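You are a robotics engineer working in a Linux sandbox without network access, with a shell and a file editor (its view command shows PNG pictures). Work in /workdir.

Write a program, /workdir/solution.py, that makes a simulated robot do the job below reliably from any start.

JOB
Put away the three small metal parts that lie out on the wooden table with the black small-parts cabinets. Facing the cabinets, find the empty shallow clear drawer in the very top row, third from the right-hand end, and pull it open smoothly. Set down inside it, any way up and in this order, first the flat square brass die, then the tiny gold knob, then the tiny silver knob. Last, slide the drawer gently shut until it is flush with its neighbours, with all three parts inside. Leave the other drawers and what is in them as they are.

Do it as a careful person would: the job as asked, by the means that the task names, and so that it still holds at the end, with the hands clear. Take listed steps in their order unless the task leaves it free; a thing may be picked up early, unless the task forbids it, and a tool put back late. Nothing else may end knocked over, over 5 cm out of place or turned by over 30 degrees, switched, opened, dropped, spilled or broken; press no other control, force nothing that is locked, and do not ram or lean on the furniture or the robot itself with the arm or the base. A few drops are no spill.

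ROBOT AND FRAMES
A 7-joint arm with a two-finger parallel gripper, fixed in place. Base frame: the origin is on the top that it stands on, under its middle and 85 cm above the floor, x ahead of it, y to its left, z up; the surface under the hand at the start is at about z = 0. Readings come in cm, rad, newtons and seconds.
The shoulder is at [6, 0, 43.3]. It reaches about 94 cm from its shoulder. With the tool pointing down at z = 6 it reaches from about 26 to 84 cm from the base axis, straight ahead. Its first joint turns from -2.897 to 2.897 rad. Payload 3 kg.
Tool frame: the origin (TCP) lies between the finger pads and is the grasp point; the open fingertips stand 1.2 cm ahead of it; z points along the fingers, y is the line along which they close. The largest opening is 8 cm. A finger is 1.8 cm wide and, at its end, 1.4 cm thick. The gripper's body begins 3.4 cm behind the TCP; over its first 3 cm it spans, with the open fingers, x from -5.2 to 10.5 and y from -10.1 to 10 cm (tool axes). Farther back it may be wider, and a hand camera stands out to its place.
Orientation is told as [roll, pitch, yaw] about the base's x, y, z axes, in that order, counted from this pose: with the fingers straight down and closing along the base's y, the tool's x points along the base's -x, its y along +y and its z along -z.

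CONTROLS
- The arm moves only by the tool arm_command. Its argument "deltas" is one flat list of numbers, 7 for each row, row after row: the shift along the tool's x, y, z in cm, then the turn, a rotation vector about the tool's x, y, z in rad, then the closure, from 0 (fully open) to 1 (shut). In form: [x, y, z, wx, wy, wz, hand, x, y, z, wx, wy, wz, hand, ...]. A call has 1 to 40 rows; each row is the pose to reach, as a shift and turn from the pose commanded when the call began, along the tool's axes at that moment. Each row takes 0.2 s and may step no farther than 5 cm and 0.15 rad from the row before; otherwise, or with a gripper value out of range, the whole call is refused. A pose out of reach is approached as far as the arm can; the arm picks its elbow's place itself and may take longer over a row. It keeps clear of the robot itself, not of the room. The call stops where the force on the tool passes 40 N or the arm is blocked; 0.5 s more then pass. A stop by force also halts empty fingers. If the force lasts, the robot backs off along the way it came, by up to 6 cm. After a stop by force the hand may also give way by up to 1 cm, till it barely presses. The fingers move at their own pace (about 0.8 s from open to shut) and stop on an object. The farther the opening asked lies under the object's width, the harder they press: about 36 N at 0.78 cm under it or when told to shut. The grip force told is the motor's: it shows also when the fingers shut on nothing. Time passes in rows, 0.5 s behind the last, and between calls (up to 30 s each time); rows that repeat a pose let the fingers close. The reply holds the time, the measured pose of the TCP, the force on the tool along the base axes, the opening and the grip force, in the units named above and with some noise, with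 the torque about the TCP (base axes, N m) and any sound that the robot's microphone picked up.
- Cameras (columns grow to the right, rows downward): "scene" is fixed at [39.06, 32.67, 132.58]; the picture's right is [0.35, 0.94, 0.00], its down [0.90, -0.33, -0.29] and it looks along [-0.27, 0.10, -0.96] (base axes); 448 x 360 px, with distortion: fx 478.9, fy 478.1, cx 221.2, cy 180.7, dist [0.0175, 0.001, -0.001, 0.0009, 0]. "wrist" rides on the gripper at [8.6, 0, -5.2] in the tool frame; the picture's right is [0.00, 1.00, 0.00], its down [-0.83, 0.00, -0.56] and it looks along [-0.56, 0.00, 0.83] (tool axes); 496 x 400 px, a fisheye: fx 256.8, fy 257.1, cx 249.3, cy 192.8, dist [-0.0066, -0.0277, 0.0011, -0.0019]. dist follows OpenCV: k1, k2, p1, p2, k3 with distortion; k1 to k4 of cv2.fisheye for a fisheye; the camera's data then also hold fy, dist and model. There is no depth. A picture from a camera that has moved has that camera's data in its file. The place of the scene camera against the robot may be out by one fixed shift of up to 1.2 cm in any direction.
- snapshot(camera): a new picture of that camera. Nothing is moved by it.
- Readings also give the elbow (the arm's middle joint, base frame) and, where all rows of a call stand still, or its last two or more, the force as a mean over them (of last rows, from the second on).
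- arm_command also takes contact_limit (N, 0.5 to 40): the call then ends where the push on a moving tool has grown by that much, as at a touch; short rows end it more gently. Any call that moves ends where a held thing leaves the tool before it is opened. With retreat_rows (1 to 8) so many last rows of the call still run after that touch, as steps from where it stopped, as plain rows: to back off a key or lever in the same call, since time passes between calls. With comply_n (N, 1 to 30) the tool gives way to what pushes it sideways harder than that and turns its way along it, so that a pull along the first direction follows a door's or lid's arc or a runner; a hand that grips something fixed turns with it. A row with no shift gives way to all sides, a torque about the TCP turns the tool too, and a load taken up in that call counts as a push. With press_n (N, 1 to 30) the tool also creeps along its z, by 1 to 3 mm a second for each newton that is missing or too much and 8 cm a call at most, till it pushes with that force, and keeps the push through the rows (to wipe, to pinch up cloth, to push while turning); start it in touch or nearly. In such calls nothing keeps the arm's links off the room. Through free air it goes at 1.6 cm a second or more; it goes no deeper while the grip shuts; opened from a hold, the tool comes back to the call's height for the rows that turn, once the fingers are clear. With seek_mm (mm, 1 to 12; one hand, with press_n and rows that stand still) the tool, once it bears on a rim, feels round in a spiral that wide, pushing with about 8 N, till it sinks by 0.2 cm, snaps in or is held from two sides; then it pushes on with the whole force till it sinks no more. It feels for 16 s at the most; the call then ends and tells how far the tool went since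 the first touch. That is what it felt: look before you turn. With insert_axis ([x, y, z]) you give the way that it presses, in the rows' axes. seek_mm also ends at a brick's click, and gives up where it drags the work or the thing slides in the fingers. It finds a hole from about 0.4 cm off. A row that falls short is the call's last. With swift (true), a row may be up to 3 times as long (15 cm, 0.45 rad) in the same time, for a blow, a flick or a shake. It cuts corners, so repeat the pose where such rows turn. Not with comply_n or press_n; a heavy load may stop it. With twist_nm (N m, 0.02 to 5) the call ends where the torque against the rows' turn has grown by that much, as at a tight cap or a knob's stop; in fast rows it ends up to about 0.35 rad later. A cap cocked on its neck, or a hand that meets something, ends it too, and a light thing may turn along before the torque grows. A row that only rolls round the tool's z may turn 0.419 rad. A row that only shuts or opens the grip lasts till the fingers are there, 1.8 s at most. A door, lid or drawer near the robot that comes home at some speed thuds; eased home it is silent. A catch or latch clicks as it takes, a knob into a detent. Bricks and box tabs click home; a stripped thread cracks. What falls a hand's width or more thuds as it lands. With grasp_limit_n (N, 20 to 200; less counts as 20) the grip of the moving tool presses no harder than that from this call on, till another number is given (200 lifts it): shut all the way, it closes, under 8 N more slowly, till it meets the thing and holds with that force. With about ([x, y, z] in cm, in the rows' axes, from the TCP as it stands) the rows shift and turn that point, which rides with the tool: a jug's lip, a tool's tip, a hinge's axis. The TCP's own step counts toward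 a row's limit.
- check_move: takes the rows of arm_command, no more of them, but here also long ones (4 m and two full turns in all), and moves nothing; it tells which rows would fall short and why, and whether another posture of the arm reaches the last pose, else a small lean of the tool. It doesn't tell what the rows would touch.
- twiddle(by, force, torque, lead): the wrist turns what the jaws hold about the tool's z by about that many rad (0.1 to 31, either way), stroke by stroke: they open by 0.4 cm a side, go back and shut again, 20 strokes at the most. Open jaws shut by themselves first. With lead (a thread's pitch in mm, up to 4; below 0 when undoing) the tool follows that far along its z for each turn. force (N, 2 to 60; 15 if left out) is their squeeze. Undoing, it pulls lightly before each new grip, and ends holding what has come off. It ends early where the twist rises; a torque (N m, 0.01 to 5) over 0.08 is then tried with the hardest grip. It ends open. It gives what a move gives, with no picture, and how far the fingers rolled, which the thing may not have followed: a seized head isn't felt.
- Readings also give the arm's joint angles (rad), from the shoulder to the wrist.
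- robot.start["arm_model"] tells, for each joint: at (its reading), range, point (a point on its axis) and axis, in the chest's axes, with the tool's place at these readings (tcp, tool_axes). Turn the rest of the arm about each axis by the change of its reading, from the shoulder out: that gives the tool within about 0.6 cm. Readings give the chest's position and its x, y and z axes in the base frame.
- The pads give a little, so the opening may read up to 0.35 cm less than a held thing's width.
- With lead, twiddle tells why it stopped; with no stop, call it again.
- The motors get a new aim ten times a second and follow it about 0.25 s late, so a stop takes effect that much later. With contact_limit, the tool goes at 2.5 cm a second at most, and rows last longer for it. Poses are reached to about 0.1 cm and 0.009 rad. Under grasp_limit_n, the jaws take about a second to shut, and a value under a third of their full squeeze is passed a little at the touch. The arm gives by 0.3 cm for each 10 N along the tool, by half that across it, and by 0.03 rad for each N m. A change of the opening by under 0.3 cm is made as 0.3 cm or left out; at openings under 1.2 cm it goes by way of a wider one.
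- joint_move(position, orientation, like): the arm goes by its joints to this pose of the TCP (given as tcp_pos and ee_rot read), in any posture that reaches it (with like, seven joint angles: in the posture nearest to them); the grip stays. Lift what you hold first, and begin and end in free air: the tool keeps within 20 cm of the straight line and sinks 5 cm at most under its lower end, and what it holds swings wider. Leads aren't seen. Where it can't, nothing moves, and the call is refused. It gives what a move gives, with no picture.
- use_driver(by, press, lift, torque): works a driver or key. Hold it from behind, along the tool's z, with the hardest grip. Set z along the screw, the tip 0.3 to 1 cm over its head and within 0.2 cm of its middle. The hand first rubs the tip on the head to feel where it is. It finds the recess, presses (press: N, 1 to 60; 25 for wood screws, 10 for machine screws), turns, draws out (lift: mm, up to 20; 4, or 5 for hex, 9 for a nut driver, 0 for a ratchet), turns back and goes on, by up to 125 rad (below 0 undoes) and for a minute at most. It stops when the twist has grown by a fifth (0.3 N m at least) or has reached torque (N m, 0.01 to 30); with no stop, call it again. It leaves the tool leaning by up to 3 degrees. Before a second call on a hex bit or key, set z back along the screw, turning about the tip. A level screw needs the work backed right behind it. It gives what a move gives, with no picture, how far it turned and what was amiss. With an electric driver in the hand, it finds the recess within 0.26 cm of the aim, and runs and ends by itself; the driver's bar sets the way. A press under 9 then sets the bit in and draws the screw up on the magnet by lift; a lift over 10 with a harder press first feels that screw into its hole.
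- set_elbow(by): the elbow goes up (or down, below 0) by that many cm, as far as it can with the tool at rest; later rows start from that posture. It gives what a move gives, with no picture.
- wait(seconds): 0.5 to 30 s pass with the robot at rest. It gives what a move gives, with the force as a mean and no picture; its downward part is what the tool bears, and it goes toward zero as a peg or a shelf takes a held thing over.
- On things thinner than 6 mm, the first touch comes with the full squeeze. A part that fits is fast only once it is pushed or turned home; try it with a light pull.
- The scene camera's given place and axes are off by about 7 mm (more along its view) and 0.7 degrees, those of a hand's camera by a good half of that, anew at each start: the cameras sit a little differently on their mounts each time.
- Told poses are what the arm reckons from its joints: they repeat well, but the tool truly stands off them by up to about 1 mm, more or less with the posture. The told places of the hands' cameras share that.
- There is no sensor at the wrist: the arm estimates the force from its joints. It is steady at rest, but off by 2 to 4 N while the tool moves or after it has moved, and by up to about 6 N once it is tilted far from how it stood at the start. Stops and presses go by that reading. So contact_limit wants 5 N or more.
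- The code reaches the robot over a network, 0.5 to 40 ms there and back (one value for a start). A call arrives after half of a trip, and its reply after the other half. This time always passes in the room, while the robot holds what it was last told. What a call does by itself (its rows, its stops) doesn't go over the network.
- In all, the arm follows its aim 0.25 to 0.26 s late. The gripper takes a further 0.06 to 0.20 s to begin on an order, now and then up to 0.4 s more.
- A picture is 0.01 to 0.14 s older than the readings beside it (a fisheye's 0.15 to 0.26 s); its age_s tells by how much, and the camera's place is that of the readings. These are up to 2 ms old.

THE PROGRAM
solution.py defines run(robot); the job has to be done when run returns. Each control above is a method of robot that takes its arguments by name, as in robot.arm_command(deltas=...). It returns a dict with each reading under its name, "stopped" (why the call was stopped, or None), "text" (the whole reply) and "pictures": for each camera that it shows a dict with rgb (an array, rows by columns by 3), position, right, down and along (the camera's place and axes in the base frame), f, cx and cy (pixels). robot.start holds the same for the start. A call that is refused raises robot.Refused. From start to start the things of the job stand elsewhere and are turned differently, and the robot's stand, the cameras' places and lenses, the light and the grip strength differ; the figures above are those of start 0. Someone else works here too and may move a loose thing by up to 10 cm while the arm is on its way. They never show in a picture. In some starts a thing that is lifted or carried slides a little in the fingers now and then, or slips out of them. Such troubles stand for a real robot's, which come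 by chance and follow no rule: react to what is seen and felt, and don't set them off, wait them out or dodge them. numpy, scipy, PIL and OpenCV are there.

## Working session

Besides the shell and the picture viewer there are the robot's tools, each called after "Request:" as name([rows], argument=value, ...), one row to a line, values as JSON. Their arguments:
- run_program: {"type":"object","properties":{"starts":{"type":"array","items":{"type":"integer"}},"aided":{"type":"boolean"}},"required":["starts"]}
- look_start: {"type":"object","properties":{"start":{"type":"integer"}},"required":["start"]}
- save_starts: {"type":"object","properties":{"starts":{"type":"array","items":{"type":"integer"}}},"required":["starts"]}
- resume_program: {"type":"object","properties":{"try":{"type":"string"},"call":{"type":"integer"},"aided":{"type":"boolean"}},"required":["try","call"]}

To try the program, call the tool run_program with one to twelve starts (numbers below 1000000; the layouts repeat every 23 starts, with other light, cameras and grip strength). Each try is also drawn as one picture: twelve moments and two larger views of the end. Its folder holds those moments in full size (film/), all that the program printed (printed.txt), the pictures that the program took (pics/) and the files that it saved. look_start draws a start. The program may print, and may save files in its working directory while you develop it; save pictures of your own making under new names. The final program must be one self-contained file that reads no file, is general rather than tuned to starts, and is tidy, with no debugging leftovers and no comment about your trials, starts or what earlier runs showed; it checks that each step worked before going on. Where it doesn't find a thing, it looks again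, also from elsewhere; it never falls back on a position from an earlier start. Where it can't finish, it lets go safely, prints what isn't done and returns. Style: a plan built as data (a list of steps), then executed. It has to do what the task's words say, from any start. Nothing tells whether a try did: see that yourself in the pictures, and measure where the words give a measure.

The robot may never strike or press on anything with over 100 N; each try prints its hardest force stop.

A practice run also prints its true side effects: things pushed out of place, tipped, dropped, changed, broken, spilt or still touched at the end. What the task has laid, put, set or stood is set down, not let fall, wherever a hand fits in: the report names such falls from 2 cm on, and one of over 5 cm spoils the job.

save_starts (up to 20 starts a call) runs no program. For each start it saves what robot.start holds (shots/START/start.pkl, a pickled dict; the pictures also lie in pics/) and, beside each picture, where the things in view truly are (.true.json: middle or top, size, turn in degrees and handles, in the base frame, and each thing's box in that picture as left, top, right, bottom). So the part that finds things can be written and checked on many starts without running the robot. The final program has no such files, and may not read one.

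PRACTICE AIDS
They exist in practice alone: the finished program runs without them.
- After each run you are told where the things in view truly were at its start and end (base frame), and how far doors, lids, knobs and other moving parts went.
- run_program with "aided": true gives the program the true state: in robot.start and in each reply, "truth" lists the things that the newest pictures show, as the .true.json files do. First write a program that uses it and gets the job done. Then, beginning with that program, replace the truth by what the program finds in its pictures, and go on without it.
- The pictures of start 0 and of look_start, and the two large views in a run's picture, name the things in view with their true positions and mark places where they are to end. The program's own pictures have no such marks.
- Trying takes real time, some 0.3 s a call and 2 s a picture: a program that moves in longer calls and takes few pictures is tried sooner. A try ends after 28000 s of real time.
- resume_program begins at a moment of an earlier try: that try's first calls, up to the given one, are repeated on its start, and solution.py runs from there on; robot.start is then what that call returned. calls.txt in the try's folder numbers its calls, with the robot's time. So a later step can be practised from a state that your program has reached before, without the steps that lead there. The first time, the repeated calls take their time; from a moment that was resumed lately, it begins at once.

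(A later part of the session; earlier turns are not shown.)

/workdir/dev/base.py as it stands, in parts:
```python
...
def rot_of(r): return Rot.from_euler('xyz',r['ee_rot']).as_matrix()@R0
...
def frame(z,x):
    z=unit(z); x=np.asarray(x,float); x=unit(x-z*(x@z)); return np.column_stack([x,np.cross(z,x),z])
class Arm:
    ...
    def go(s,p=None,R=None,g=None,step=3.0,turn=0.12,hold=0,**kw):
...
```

View /tmp/a.png

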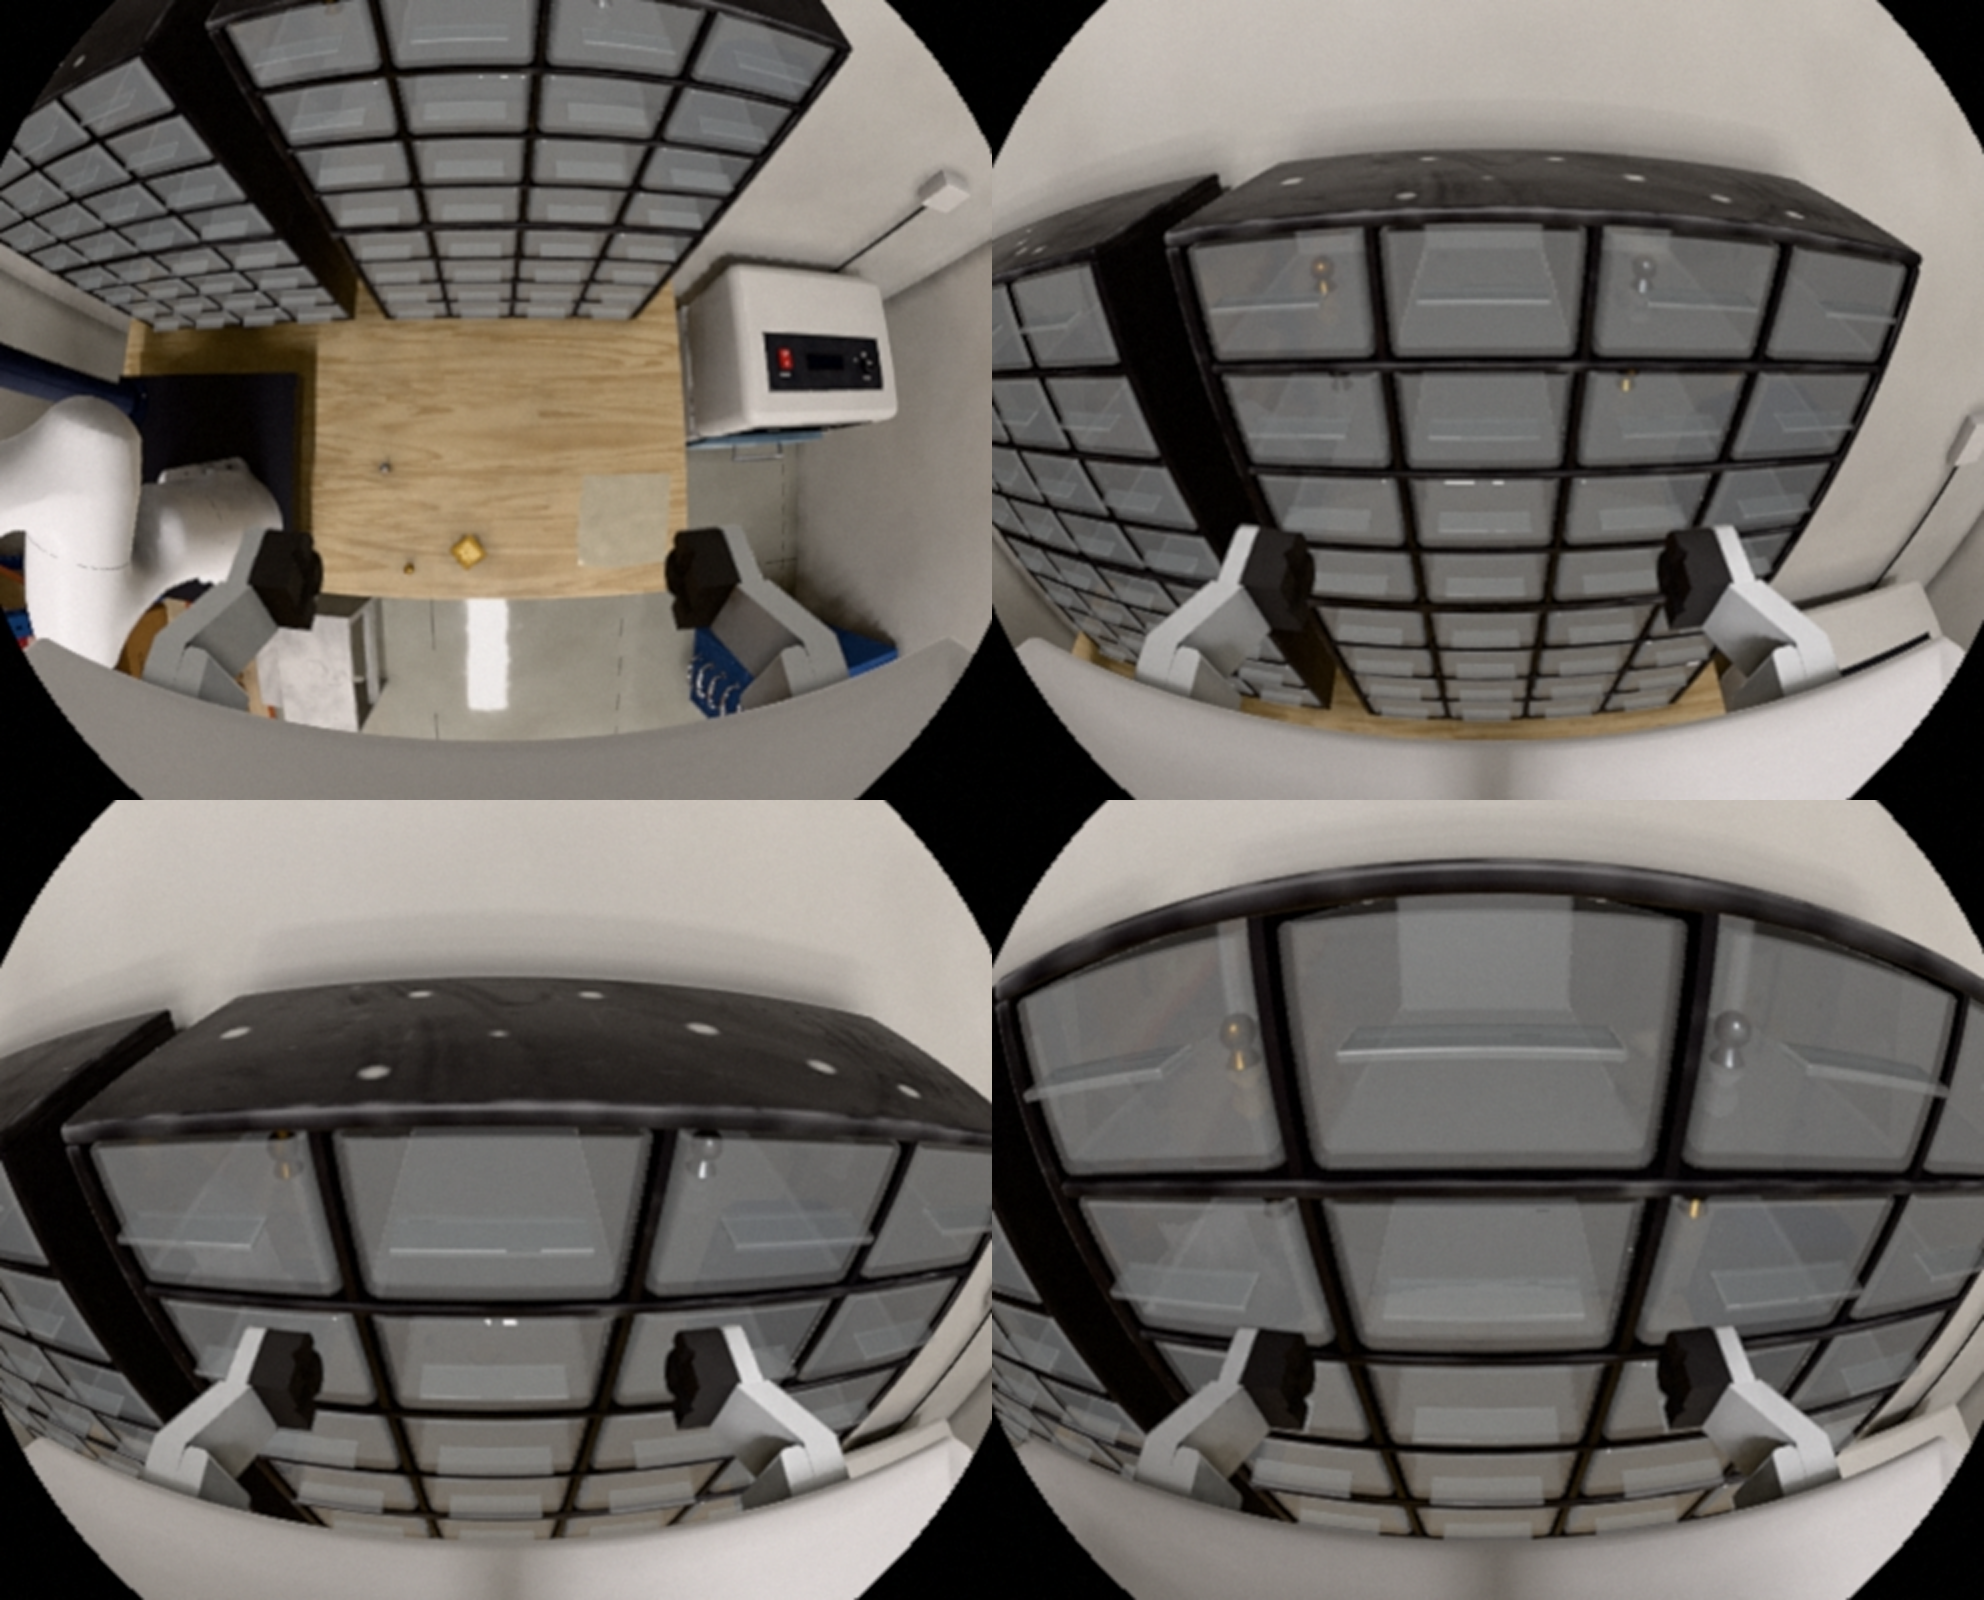

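View /tmp/b.png

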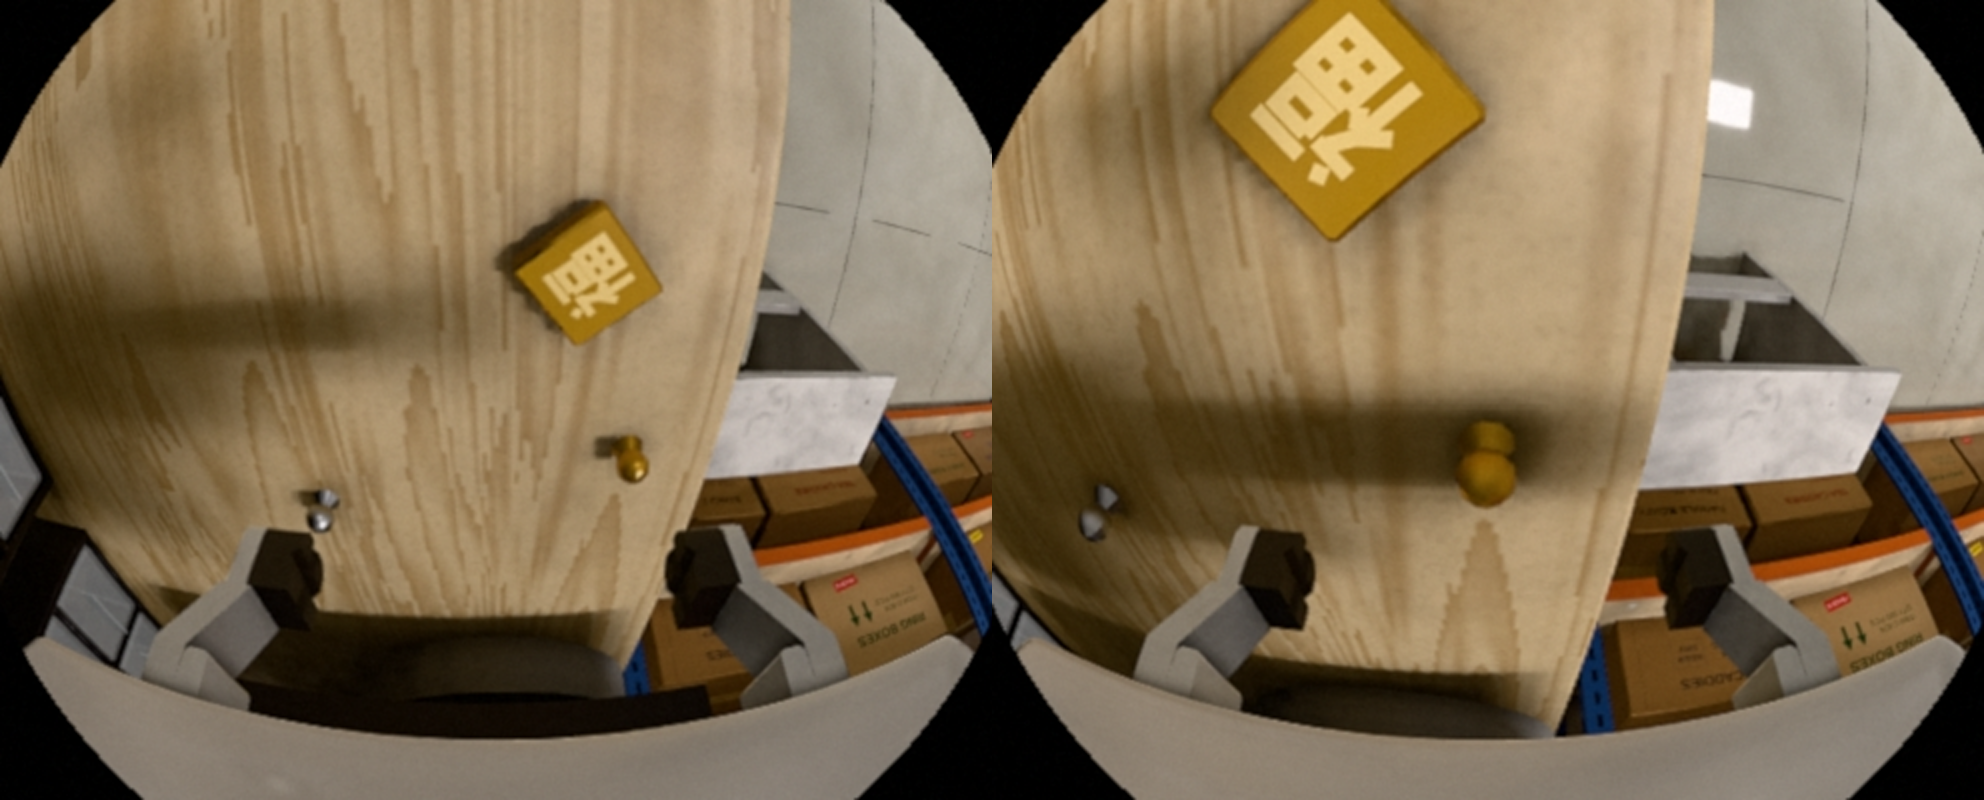

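```bash
cd /workdir; cat > dev/cam.py <<'E'
import numpy as np, cv2, json
class Cam:
    def __init__(s,d,rgb=None):
        s.rgb=d['rgb'] if rgb is None else rgb
        s.p=np.array(d['position'],float); s.R=np.array([d['right'],d['down'],d['along']],float)
        s.f=np.array([d['f'],d.get('fy',d['f'])]); s.c=np.array([d['cx'],d['cy']]); s.k=np.array(d['dist'],float); s.fish=d['model']=='fisheye'
    def project(s,P):
        q=(np.asarray(P,float)-s.p)@s.R.T
        if s.fish:
            r=np.hypot(q[...,0],q[...,1])+1e-9; t=np.arctan2(r,q[...,2]); t=np.minimum(t,1.45); t2=t*t; k=s.k
            m=q[...,:2]*(t*(1+t2*(k[0]+t2*(k[1]+t2*(k[2]+t2*k[3]))))/r)[...,None]
        else:
            z=np.maximum(q[...,2],1e-3); x=np.clip(q[...,0]/z,-1.5,1.5); y=np.clip(q[...,1]/z,-1.5,1.5); r2=x*x+y*y; k1,k2,p1,p2,k3=s.k
            g=1+r2*(k1+r2*(k2+r2*k3))
            m=np.stack([x*g+2*p1*x*y+p2*(r2+2*x*x),y*g+p1*(r2+2*y*y)+2*p2*x*y],-1)
        return m*s.f+s.c
    def ray(s,uv):
        m=(np.asarray(uv,float)-s.c)/s.f
        if s.fish:
            td=np.linalg.norm(m,axis=-1)+1e-9; t=td.copy(); k=s.k
            for _ in range(12):
                t2=t*t; t=td/(1+t2*(k[0]+t2*(k[1]+t2*(k[2]+t2*k[3]))))
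            q=np.concatenate([m*(np.sin(t)/td)[...,None],np.cos(t)[...,None]],-1)
        else:
            K=np.eye(3); u=cv2.undistortPoints(m.reshape(-1,1,2),K,s.k).reshape(m.shape)
            q=np.concatenate([u,np.ones(u.shape[:-1]+(1,))],-1); q/=np.linalg.norm(q,axis=-1,keepdims=True)
        return q@s.R
    def on_plane(s,uv,n,d):
        r=s.ray(uv); n=np.array(n,float); return s.p+r*((d-s.p@n)/(r@n))[...,None]
    def warp(s,o,a,b,na,nb):
        P=np.asarray(o,float)+np.arange(na)[None,:,None]*np.asarray(a,float)+np.arange(nb)[:,None,None]*np.asarray(b,float)
        uv=s.project(P).astype(np.float32)
        return cv2.remap(s.rgb,uv[...,0],uv[...,1],cv2.INTER_CUBIC)
def load(path):
    return Cam(json.load(open(path[:-4]+'.json')),cv2.imread(path)[:,:,::-1].copy())
def tri(obs):
    A=np.zeros((3,3));b=np.zeros(3)
    for c,uv in obs:
        r=c.ray(uv);M=np.eye(3)-np.outer(r,r);A+=M;b+=M@c.p
    P=np.linalg.solve(A,b); return P.round(2),[np.round(c.project(P)-uv,1) for c,uv in obs]
def save(path,im): cv2.imwrite(path,np.ascontiguousarray(im[:,:,::-1]) if im.ndim==3 else im)
E
cat > /tmp/m.py <<'E'
import sys; sys.path.insert(0,'dev')
from cam import *
c=[load(f'runs/004_start3/pics/{i:03d}_wrist.png') for i in (2,5,7,9)]
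o=[(0,0),(992,0),(0,800),(992,800)]
def T(name,*pts):
    print(name,*tri([(c[i],(np.array(p)-o[i]+0.5)/2-0.5) for i,p in enumerate(pts) if p]))
T('tab FL',(412,40),(1418,301),(391,1250),(1339,1053))
T('tab FR',(508,39),(1551,301),(593,1250),(1624,1053))
T('tab BL',None,(1421,289),(397,1220),(1358,1027))
T('tab BR',None,(1548,289),(588,1220),(1607,1027))
T('cross L',(386,71),(1385,365),(353,1300),(1302,1186))
T('cross R',(541,69),(1587,365),(631,1303),(1665,1186))
T('cross L2',(402,139),(1401,470),(382,1407),(1349,1356))
T('cross R2',(537,137),(1572,470),(604,1409),(1624,1358))
T('top left corner',None,(1166,238),(63,1132))
T('top right corner',(852,47),(1922,260))
T('back left',None,(1281,164),(238,997))
T('back right',None,(1796,180),(868,1016))
T('leftcab top right',(141,54),(1093,254))
ims=[]
for k in (0,1):
    im=c[k].warp([10,32.3,63],[1/14,0,0],[0,0,-1/14],14*60,14*65)
    for x in range(10,70,5): cv2.putText(im,str(x),(14*(x-10),20),0,.4,(255,0,0)); cv2.line(im,(14*(x-10),20),(14*(x-10),30),(255,0,0))
    for z in range(0,63,5): cv2.putText(im,str(z),(0,14*(63-z)),0,.4,(255,0,0)); cv2.line(im,(0,14*(63-z)),(30,14*(63-z)),(255,0,0))
    ims.append(im)
save('/tmp/a.png',np.hstack(ims))
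E
python3 /tmp/m.py
```

```text
tab FL [37.28 30.92 56.16] [array([ 0.8, -1.1]), array([-0.3,  2.9]), array([-1.1,  0.8]), array([-0.3, -4.2])]
tab FR [42.66 30.7  56.23] [array([ 0.8, -1.6]), array([-1.2,  2.8]), array([-0.2,  2.7]), array([ 0.6, -4.8])]
tab BL [37.28 32.4  56.16] [array([0.2, 1.7]), array([ 0.2, -1.2]), array([-0.7, -2. ])]
tab BR [42.78 32.52 56.09] [array([-0.6,  1.6]), array([-0.3, -1.3]), array([ 1.7, -1.5])]
cross L [34.89 33.08 51.71] [array([ 1.7, -1.3]), array([-1.5,  2.7]), array([-0.4,  1.4]), array([-1. , -3.9])]
cross R [44.84 32.64 51.95] [array([ 0.5, -1.7]), array([-1.6,  2.4]), array([0.4, 2.5]), array([ 1.3, -3.3])]
cross L2 [35.09 32.31 45.22] [array([ 1.8, -2.5]), array([-1.4,  3. ]), array([0.8, 3.1]), array([-2.8, -3.5])]
cross R2 [44.83 32.34 45.09] [array([-0.5, -2.5]), array([-0.1,  3.1]), array([0.1, 3. ]), array([ 1.4, -3.3])]
top left corner [24.86 32.53 59.62] [array([0.6, 1.2]), array([-0.9, -1.6])]
top right corner [64.36 32.09 59.65] [array([-0.2, -0.3]), array([0.3, 0.3])]
back left [25.48 47.23 60.22] [array([0.3, 1.1]), array([-0.4, -1.4])]
back right [66.49 50.82 59.57] [array([-0.2,  1. ]), array([ 0.2, -1.2])]
leftcab top right [20.17 31.36 59.9 ] [array([ 1.3, -1.4]), array([-1.8,  1.1])]
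```

View /tmp/a.png

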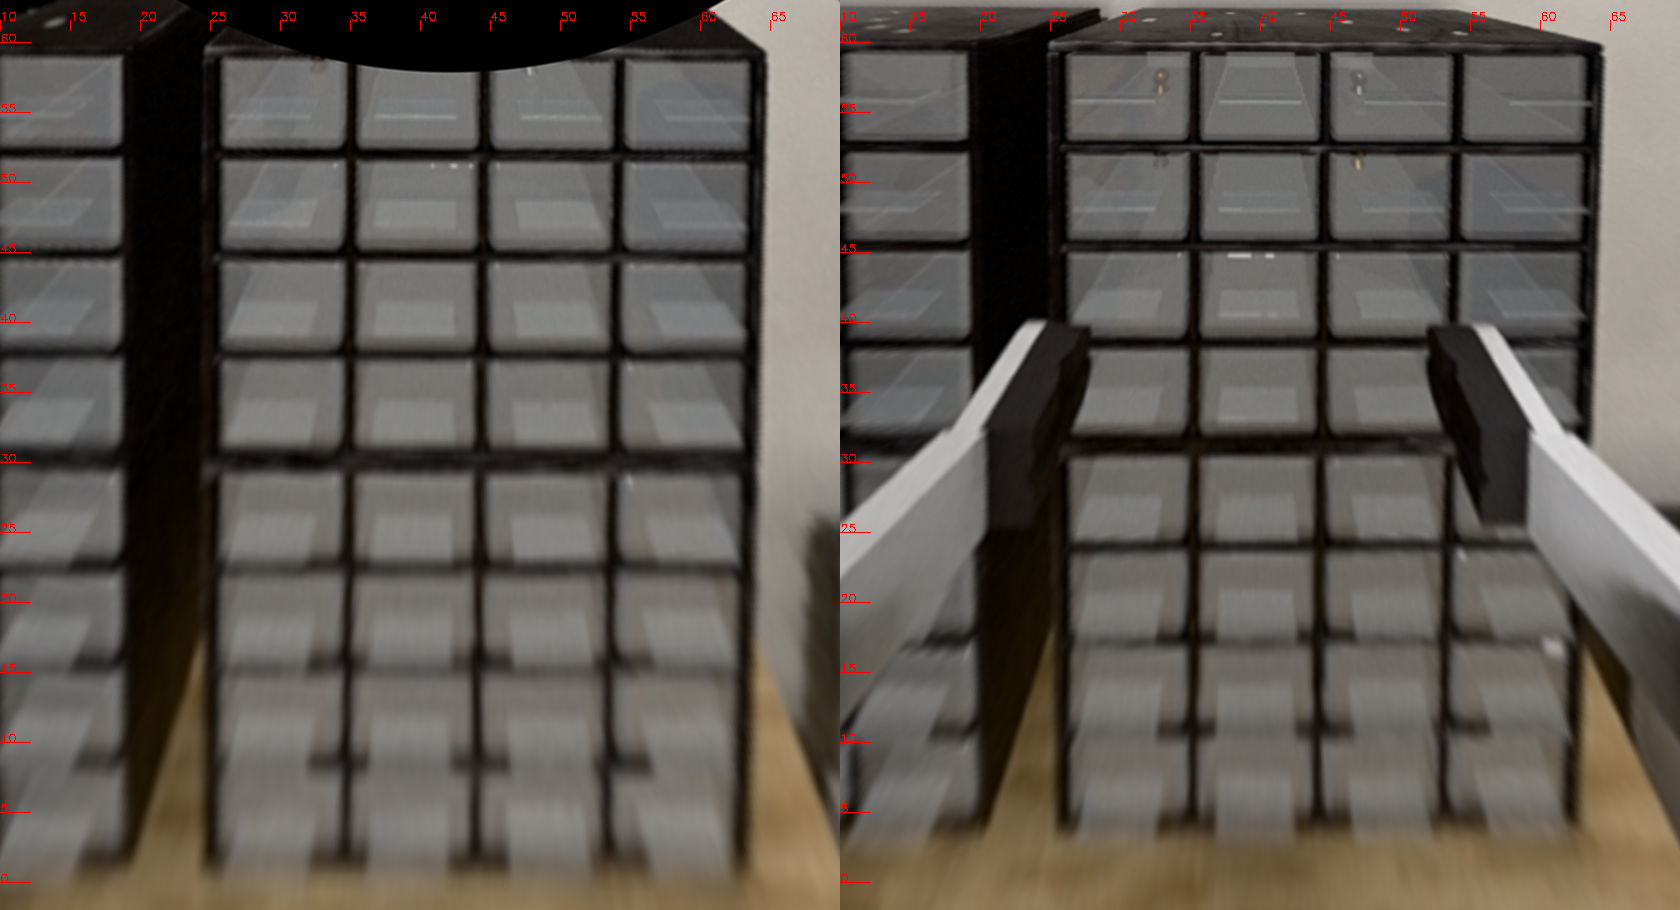

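```bash
cd /workdir; cat > /tmp/m.py <<'E'
import sys; sys.path.insert(0,'dev')
from cam import *
ims=[]
for s in (0,2,4,6,8,14,16,18):
    c=load(f'shots/{s}/pics/000_scene.png')
    im=c.warp([-30,35,10],[1/7,0,0],[0,-1/7,0],7*60,7*65)
    im=(255*(im/255.)**0.55).astype(np.uint8)
    for x in range(-30,30,10): cv2.putText(im,str(x),(7*(x+30),12),0,.4,(255,0,0)); 
    for y in range(-30,40,10): cv2.putText(im,str(y),(0,7*(35-y)),0,.4,(255,0,0))
    for x in range(-30,30,5):
        for y in range(-30,40,5): cv2.circle(im,(7*(x+30),7*(35-y)),1,(255,0,0) if x%10 or y%10 else (0,255,0),-1)
    ims.append(im)
save('/tmp/a.png',np.vstack([np.hstack(ims[:4]),np.hstack(ims[4:])]))
d=json.load(open('shots/3/pics/000_wrist.json'))
import pickle
st=pickle.load(open('shots/3/start.pkl','rb'))
from base import *
R=rot_of(st);p=np.array(st['tcp_pos'])
c=load('shots/3/pics/000_wrist.png'); c.p=R.T@(c.p-p); c.R=c.R@R
print(c.p,c.R,c.f,c.c)
for uv in [(252,527),(233,580),(160,635),(148,660),(146,683),(262,585),(268,530),(315,535),(312,628),(278,628),(718,527),(737,580),(825,635),(845,683)]:
    print(uv,c.on_plane((np.array(uv)+.5)/2-.5,[1,0,0],0.9).round(2))
for uv in [(30,650),(250,720),(490,742),(965,650)]:
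    print(uv,c.on_plane((np.array(uv)+.5)/2-.5,[0,0,1],-3.7).round(2))
E
python3 /tmp/m.py
```

```text
[ 8.61042279 -0.19       -5.20278957] [[-1.00199800e-03  1.00000000e+00  9.97998001e-04]
 [-8.26876745e-01 -3.00000000e-04 -5.62454877e-01]
 [-5.62454877e-01 -1.40000000e-03  8.26876745e-01]] [256.8 257.1] [249.3 192.8]
(252, 527) [ 0.9  -5.31  0.97]
(233, 580) [ 0.9  -5.26 -0.41]
(160, 635) [ 0.9  -6.43 -1.98]
(148, 660) [ 0.9  -6.5  -2.59]
(146, 683) [ 0.9  -6.36 -3.07]
(262, 585) [ 0.9  -4.61 -0.43]
(268, 530) [ 0.9  -4.91  0.93]
(315, 535) [ 0.9  -3.84  0.91]
(312, 628) [ 0.9 -3.4 -1.2]
(278, 628) [ 0.9  -4.03 -1.3 ]
(718, 527) [0.9  4.25 1.04]
(737, 580) [ 0.9   4.25 -0.31]
(825, 635) [ 0.9   5.71 -1.89]
(845, 683) [ 0.9   5.79 -3.01]
(30, 650) [ 1.22 -9.58 -3.7 ]
(250, 720) [ 2.94 -3.07 -3.7 ]
(490, 742) [ 3.27 -0.29 -3.7 ]
(965, 650) [ 1.52  8.67 -3.7 ]
```

View /tmp/a.png

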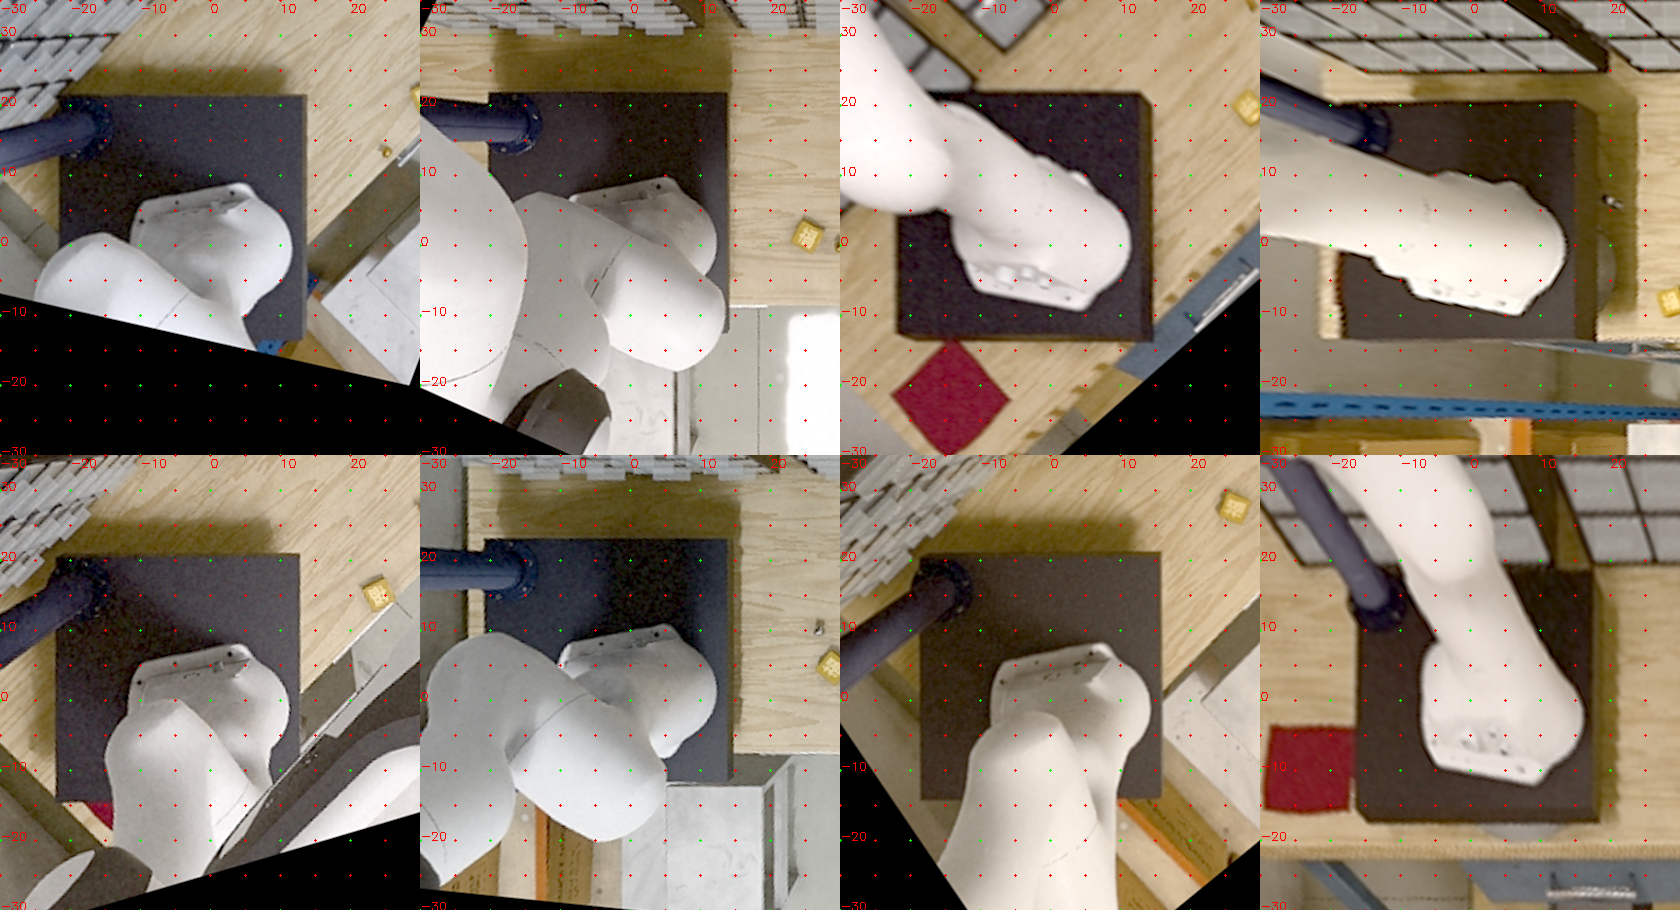

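```bash
cd /workdir; cat > dev/e2.py <<'E'
def run(robot):
    a=Arm(robot)
    H=np.array([40.2,31.2,56.5]); n=np.array([0,-1.,0]); up=np.array([0,0,1.]); rt=np.array([1.,0,0])
    def tilt(d): d=np.radians(d); return frame(-n*np.cos(d)-up*np.sin(d),up*np.cos(d)-n*np.sin(d))
    def snap(c='wrist'):
        robot.wait(seconds=0.5); return robot.snapshot(camera=c)
    for p,t in ((H+n*26+up*8,30),(H+n*26-up*10,0),(H+n*16-up*6+rt*12,0),(H+n*16-up*6-rt*8,5),(H+n*14-up*20+rt*5,-10),(H+n*10-up*3,-15),(H+n*6-up*7,0),(H+n*5,15)):
        a.go(p,tilt(t)); snap()
    a.go(H+n*0.7,tilt(15),step=1,contact_limit=6)
    a.go(g=1,hold=5,grasp_limit_n=40)
    snap()
    for i in range(6):
        a.go(a.p+n*2,step=0.5,hold=2)
    print([t for t in snap()['truth']['things'] if 'top second' in t['name']] if isinstance(a.r['truth'],dict) else [t for t in snap()['truth'] if 'top second' in t['name']])
    a.go(g=0,hold=4)
    a.go(a.p+n*3)
    snap()
    D=H+n*6
    a.go(D+n*9+up*10,tilt(45)); snap()
    a.go(D+rt*14+up*10+n*4,frame(-up-rt*0.8,up-rt)); snap()
    a.go(D+rt*14-up*4+n*8,frame(-rt,up)); snap(); snap('scene')
E
cat dev/base.py dev/e2.py > solution.py
```

```text
(no output)
```

Request:
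run_program(starts=[3], aided=true)

```text
start 3: the program ran to its end; ended at 55 s after 51 calls; force stops 0; side effects: none; picture: runs/005_start3/film.png
truly, at the start (base frame, cm): third top second small parts cabinet drawer middle [40.2, 39.5, 54.9], slid to 0.0 (shut 0.0, open 12.5); brass die middle [38.2, -3.5, 0.6], turned 38.0 degrees; third top second small parts cabinet drawer inside top [40.2, 39.7, 53.2], turned 0.0 degrees; lid knob middle [29.4, -6.2, 1.1], turned 80.0 degrees; lid knob middle [25.9, 8.9, 1.1], turned -74.0 degrees; third top third small parts cabinet drawer middle [49.9, 39.5, 54.9], slid to 0.0 (shut 0.0, open 12.5); lid knob middle [49.9, 39.6, 54.3], turned 180.0 degrees; third top right small parts cabinet drawer middle [59.6, 39.5, 54.9], slid to 0.0 (shut 0.0, open 12.5)
truly, at the end (base frame, cm): third top second small parts cabinet drawer middle [40.2, 27.5, 54.9], slid to 12.01 (shut 0.0, open 12.5); brass die middle [38.2, -3.5, 0.6], turned 38.0 degrees; third top second small parts cabinet drawer inside top [40.2, 27.6, 53.2], turned 0.0 degrees; lid knob middle [29.4, -6.2, 1.1], turned 80.0 degrees; lid knob middle [25.9, 8.9, 1.1], turned -74.0 degrees; third top third small parts cabinet drawer middle [49.9, 39.5, 54.9], slid to 0.0 (shut 0.0, open 12.5); lid knob middle [49.9, 39.6, 54.3], turned 180.0 degrees; third second third small parts cabinet drawer middle [49.9, 39.5, 47.6], slid to 0.0 (shut 0.0, open 12.5); third top right small parts cabinet drawer middle [59.6, 39.5, 54.9], slid to 0.0 (shut 0.0, open 12.5); lid knob middle [49.9, 39.6, 47.0], turned 180.0 degrees; third second right small parts cabinet drawer middle [59.6, 39.5, 47.6], slid to 0.0 (shut 0.0, open 12.5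); third third third small parts cabinet drawer middle [49.9, 39.5, 40.3], slid to 0.0 (shut 0.0, open 12.5); third third right small parts cabinet drawer middle [59.6, 39.5, 40.3], slid to 0.0 (shut 0.0, open 12.5); third second second small parts cabinet drawer middle [40.2, 39.5, 47.6], slid to 0.0 (shut 0.0, open 12.5); third third second small parts cabinet drawer middle [40.2, 39.5, 40.3], slid to 0.0 (shut 0.0, open 12.5); third bottom third small parts cabinet drawer middle [49.9, 39.5, 33.0], slid to 0.0 (shut 0.0, open 12.5)
truly, parts that move: third top second small parts cabinet drawer slides from 0 (shut) to 125 (open) mm: 0 at the start, 0 to 120.7 on the way, 120.1 at the end; third top third small parts cabinet drawer slides from 0 (shut) to 125 (open) mm: 0 at the start, 0 to 0 on the way, 0 at the end; third top right small parts cabinet drawer slides from 0 (shut) to 125 (open) mm: 0 at the start, 0 to 0 on the way, 0 at the end; third top left small parts cabinet drawer slides from 0 (shut) to 125 (open) mm: 0 at the start, 0 to 0 on the way, 0 at the end; third second second small parts cabinet drawer slides from 0 (shut) to 125 (open) mm: 0 at the start, 0 to 0 on the way, 0 at the end; third second third small parts cabinet drawer slides from 0 (shut) to 125 (open) mm: 0 at the start, 0 to 0 on the way, 0 at the end; third second left small parts cabinet drawer slides from 0 (shut) to 125 (open) mm: 0 at the start, 0 to 0 on the way, 0 at the end; third third second small parts cabinet drawer slides from 0 (shut) to 125 (open) mm: 0 at the start, 0 to 0 on the way, 0 at the end
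.17, 56.49] [0.003, 1.309, -1.566] F [1.3, -1.7, -1.3] w 7.99 0.0 [0.073, -0.614, 0.148, 2.616, 1.485, 1.325, 1.178] 22.4 []
go [40.2 30.5 56.5] [40.17, 30.53, 56.48] [0.005, 1.31, -1.564] F [1.4, -2.9, 0.7] w 7.99 0.1 [0.098, -0.578, 0.25, 2.583, 1.581, 1.246, 1.18] 25.7 []
go [40.2 30.5 56.5] [40.14, 30.52, 56.47] [0.007, 1.313, -1.562] F [-2.0, -3.4, 0.7] w 5.57 24.8 [0.098, -0.579, 0.248, 2.585, 1.581, 1.246, 1.18] 27.8 []
go [40.2 28.5 56.5] [40.14, 28.47, 56.45] [0.005, 1.312, -1.562] F [-2.0, 0.0, 1.8] w 5.57 24.9 [0.082, -0.599, 0.206, 2.602, 1.539, 1.288, 1.178] 30.6 []
go [40.2 26.5 56.5] [40.13, 26.52, 56.46] [0.005, 1.312, -1.564] F [-1.3, -0.2, -1.4] w 5.57 24.8 [0.065, -0.614, 0.164, 2.618, 1.499, 1.326, 1.175] 32.3 []
go [40.2 24.5 56.5] [40.15, 24.5, 56.44] [0.005, 1.312, -1.564] F [-3.2, -0.1, 1.4] w 5.57 24.9 [0.045, -0.627, 0.12, 2.628, 1.456, 1.365, 1.171] 34.0 []
go [40.2 22.5 56.5] [40.14, 22.42, 56.47] [0.005, 1.312, -1.564] F [-0.6, 0.2, 0.8] w 5.57 24.9 [0.026, -0.635, 0.077, 2.635, 1.41, 1.405, 1.166] 35.7 []
go [40.2 20.5 56.5] [40.14, 20.48, 56.47] [0.005, 1.311, -1.564] F [-2.6, 0.4, -1.5] w 5.57 25.3 [0.007, -0.639, 0.035, 2.637, 1.367, 1.443, 1.159] 37.4 []
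go [40.2 18.5 56.5] [40.15, 18.43, 56.46] [0.005, 1.311, -1.564] F [-1.8, -0.6, 0.6] w 5.57 25.2 [-0.016, -0.639, -0.007, 2.637, 1.321, 1.484, 1.152] 39.1 []
[{'name': 'third top second small parts cabinet drawer', 'centre': [40.2, 27.4, 54.9], 'handles': [[40.2, 19.1, 56.5]], 'moves': 'slides', 'axis': [0.0, -1.0, 0.0], 'now': 12.07, 'shut_open': [0.0, 12.5]}, {'name': 'third top second small parts cabinet drawer inside', 'top': [40.2, 27.6, 53.2], 'size': [8.3, 14.5], 'yaw': 0.0}]
go [40.2 18.5 56.5] [40.18, 18.48, 56.45] [0.005, 1.311, -1.564] F [1.1, -0.5, 0.0] w 7.97 0.0 [-0.014, -0.639, -0.007, 2.635, 1.321, 1.482, 1.152] 42.1 []
go [40.2 15.5 56.5] [40.25, 15.46, 56.45] [0.005, 1.311, -1.566] F [1.2, -1.5, -0.9] w 7.97 0.0 [-0.045, -0.628, -0.07, 2.625, 1.255, 1.539, 1.136] 43.0 []
go [40.2 16.2 66.5] [40.2, 16.18, 66.43] [-0.003, 0.785, -1.578] F [0.1, -1.4, -1.5] w 7.97 0.0 [-0.105, -0.672, 0.101, 2.244, 0.848, 1.583, 1.553] 45.6 []
go [54.2 21.2 66.5] [53.84, 21.05, 66.48] [0.004, 0.674, -0.044] F [-0.6, 0.9, -2.2] w 7.97 0.0 [0.195, 0.642, 0.215, 0.513, 0.295, 2.594, 0.661] 50.0 []
STOP None 0.6417164482853769
go [54.2 17.2 52.5] [53.59, 17.01, 52.44] [1.932, 1.567, 1.892] F [-0.3, 0.2, -1.6] w 7.97 0.0 [-0.016, 0.878, 0.305, 0.922, 0.721, 2.806, 0.927] 53.1 []
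```

```bash
cd /workdir; cat > dev/sheet.py <<'E'
import cv2,numpy as np,sys
# sheet.py out scale cols files...
out,sc,cols=sys.argv[1],float(sys.argv[2]),int(sys.argv[3])
L=[]
for f in sys.argv[4:]:
    im=cv2.imread(f); im=cv2.resize(im,None,fx=sc,fy=sc,interpolation=cv2.INTER_CUBIC if sc>1 else cv2.INTER_AREA)
    cv2.putText(im,f.split('/')[-1][:-4],(3,14),0,0.5,(0,0,255),1); L.append(im)
h=max(i.shape[0] for i in L);w=max(i.shape[1] for i in L)
L=[cv2.copyMakeBorder(i,0,h-i.shape[0],0,w-i.shape[1],0) for i in L]
while len(L)%cols: L.append(np.zeros_like(L[0]))
cv2.imwrite(out,np.vstack([np.hstack(L[i:i+cols]) for i in range(0,len(L),cols)]))
E
ls runs/005_start3/pics/*.png | xargs -n1 basename | tr '\n' ' '; python3 dev/sheet.py /tmp/a.png 1.8 2 $(ls runs/005_start3/pics/*wrist.png | tail -4)
```

```text
000_scene.png 000_wrist.png 003_wrist.png 007_wrist.png 010_wrist.png 014_wrist.png 017_wrist.png 021_wrist.png 024_wrist.png 028_wrist.png 033_wrist.png 043_wrist.png 047_wrist.png 051_wrist.png 055_wrist.png 058_wrist.png 060_scene.png 
```

View /tmp/a.png

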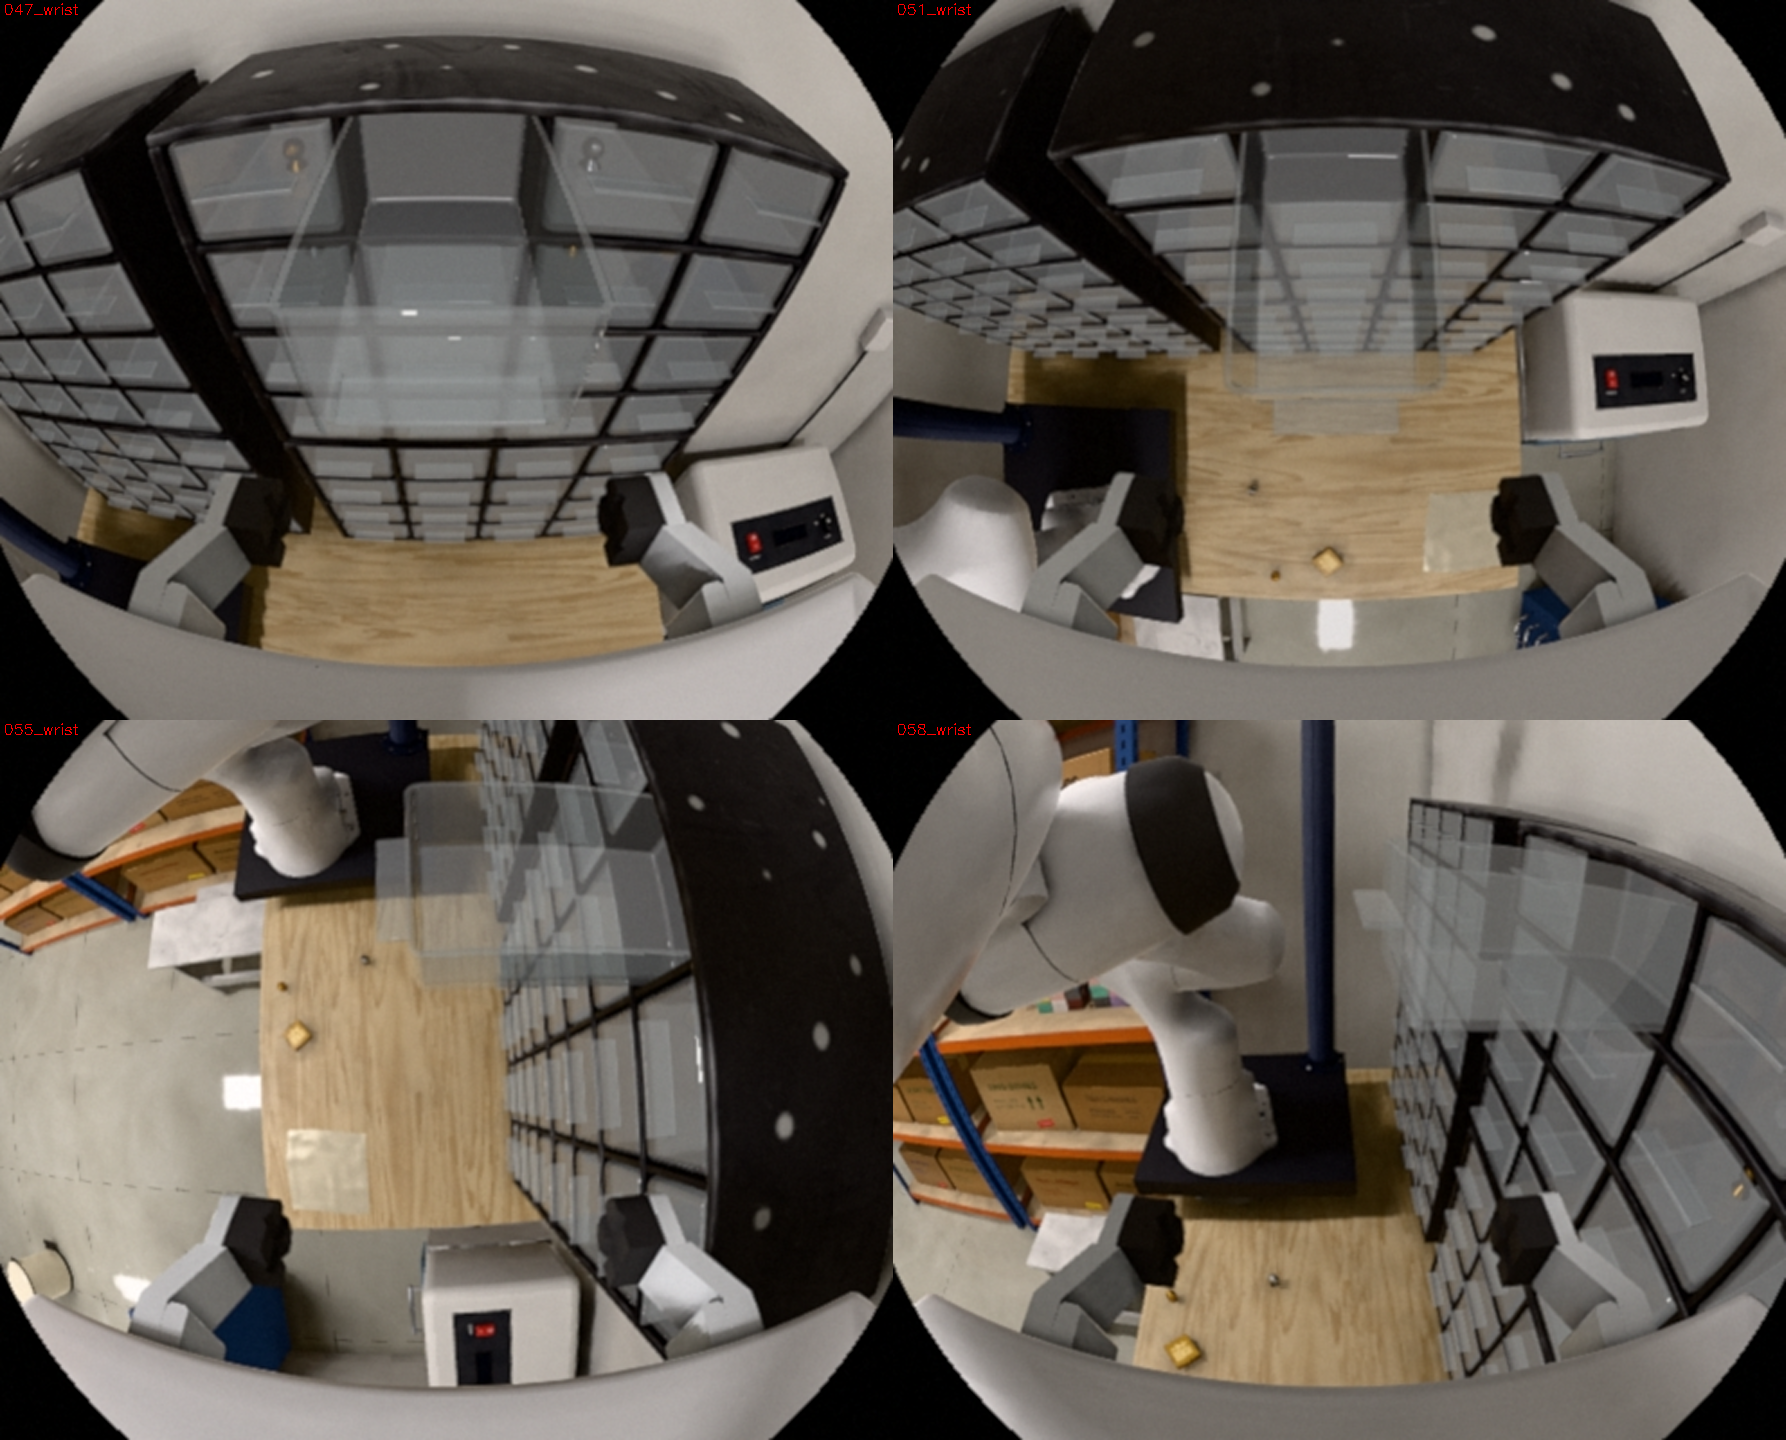

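Request:
save_starts(starts=[25,48,71,33,56,79,43,66,89,29,30,42,23,24,26,27])

```text
shots/25: start.pkl, pics/000_scene.true.json, pics/000_wrist.true.json
shots/48: start.pkl, pics/000_scene.true.json, pics/000_wrist.true.json
shots/71: start.pkl, pics/000_scene.true.json, pics/000_wrist.true.json
shots/33: start.pkl, pics/000_scene.true.json, pics/000_wrist.true.json
shots/56: start.pkl, pics/000_scene.true.json, pics/000_wrist.true.json
shots/79: start.pkl, pics/000_scene.true.json, pics/000_wrist.true.json
shots/43: start.pkl, pics/000_scene.true.json, pics/000_wrist.true.json
shots/66: start.pkl, pics/000_scene.true.json, pics/000_wrist.true.json
shots/89: start.pkl, pics/000_scene.true.json, pics/000_wrist.true.json
shots/29: start.pkl, pics/000_scene.true.json, pics/000_wrist.true.json
shots/30: start.pkl, pics/000_scene.true.json, pics/000_wrist.true.json
shots/42: start.pkl, pics/000_scene.true.json, pics/000_wrist.true.json
shots/23: start.pkl, pics/000_scene.true.json, pics/000_wrist.true.json
shots/24: start.pkl, pics/000_scene.true.json, pics/000_wrist.true.json
shots/26: start.pkl, pics/000_scene.true.json, pics/000_wrist.true.json
shots/27: start.pkl, pics/000_scene.true.json, pics/000_wrist.true.json
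```

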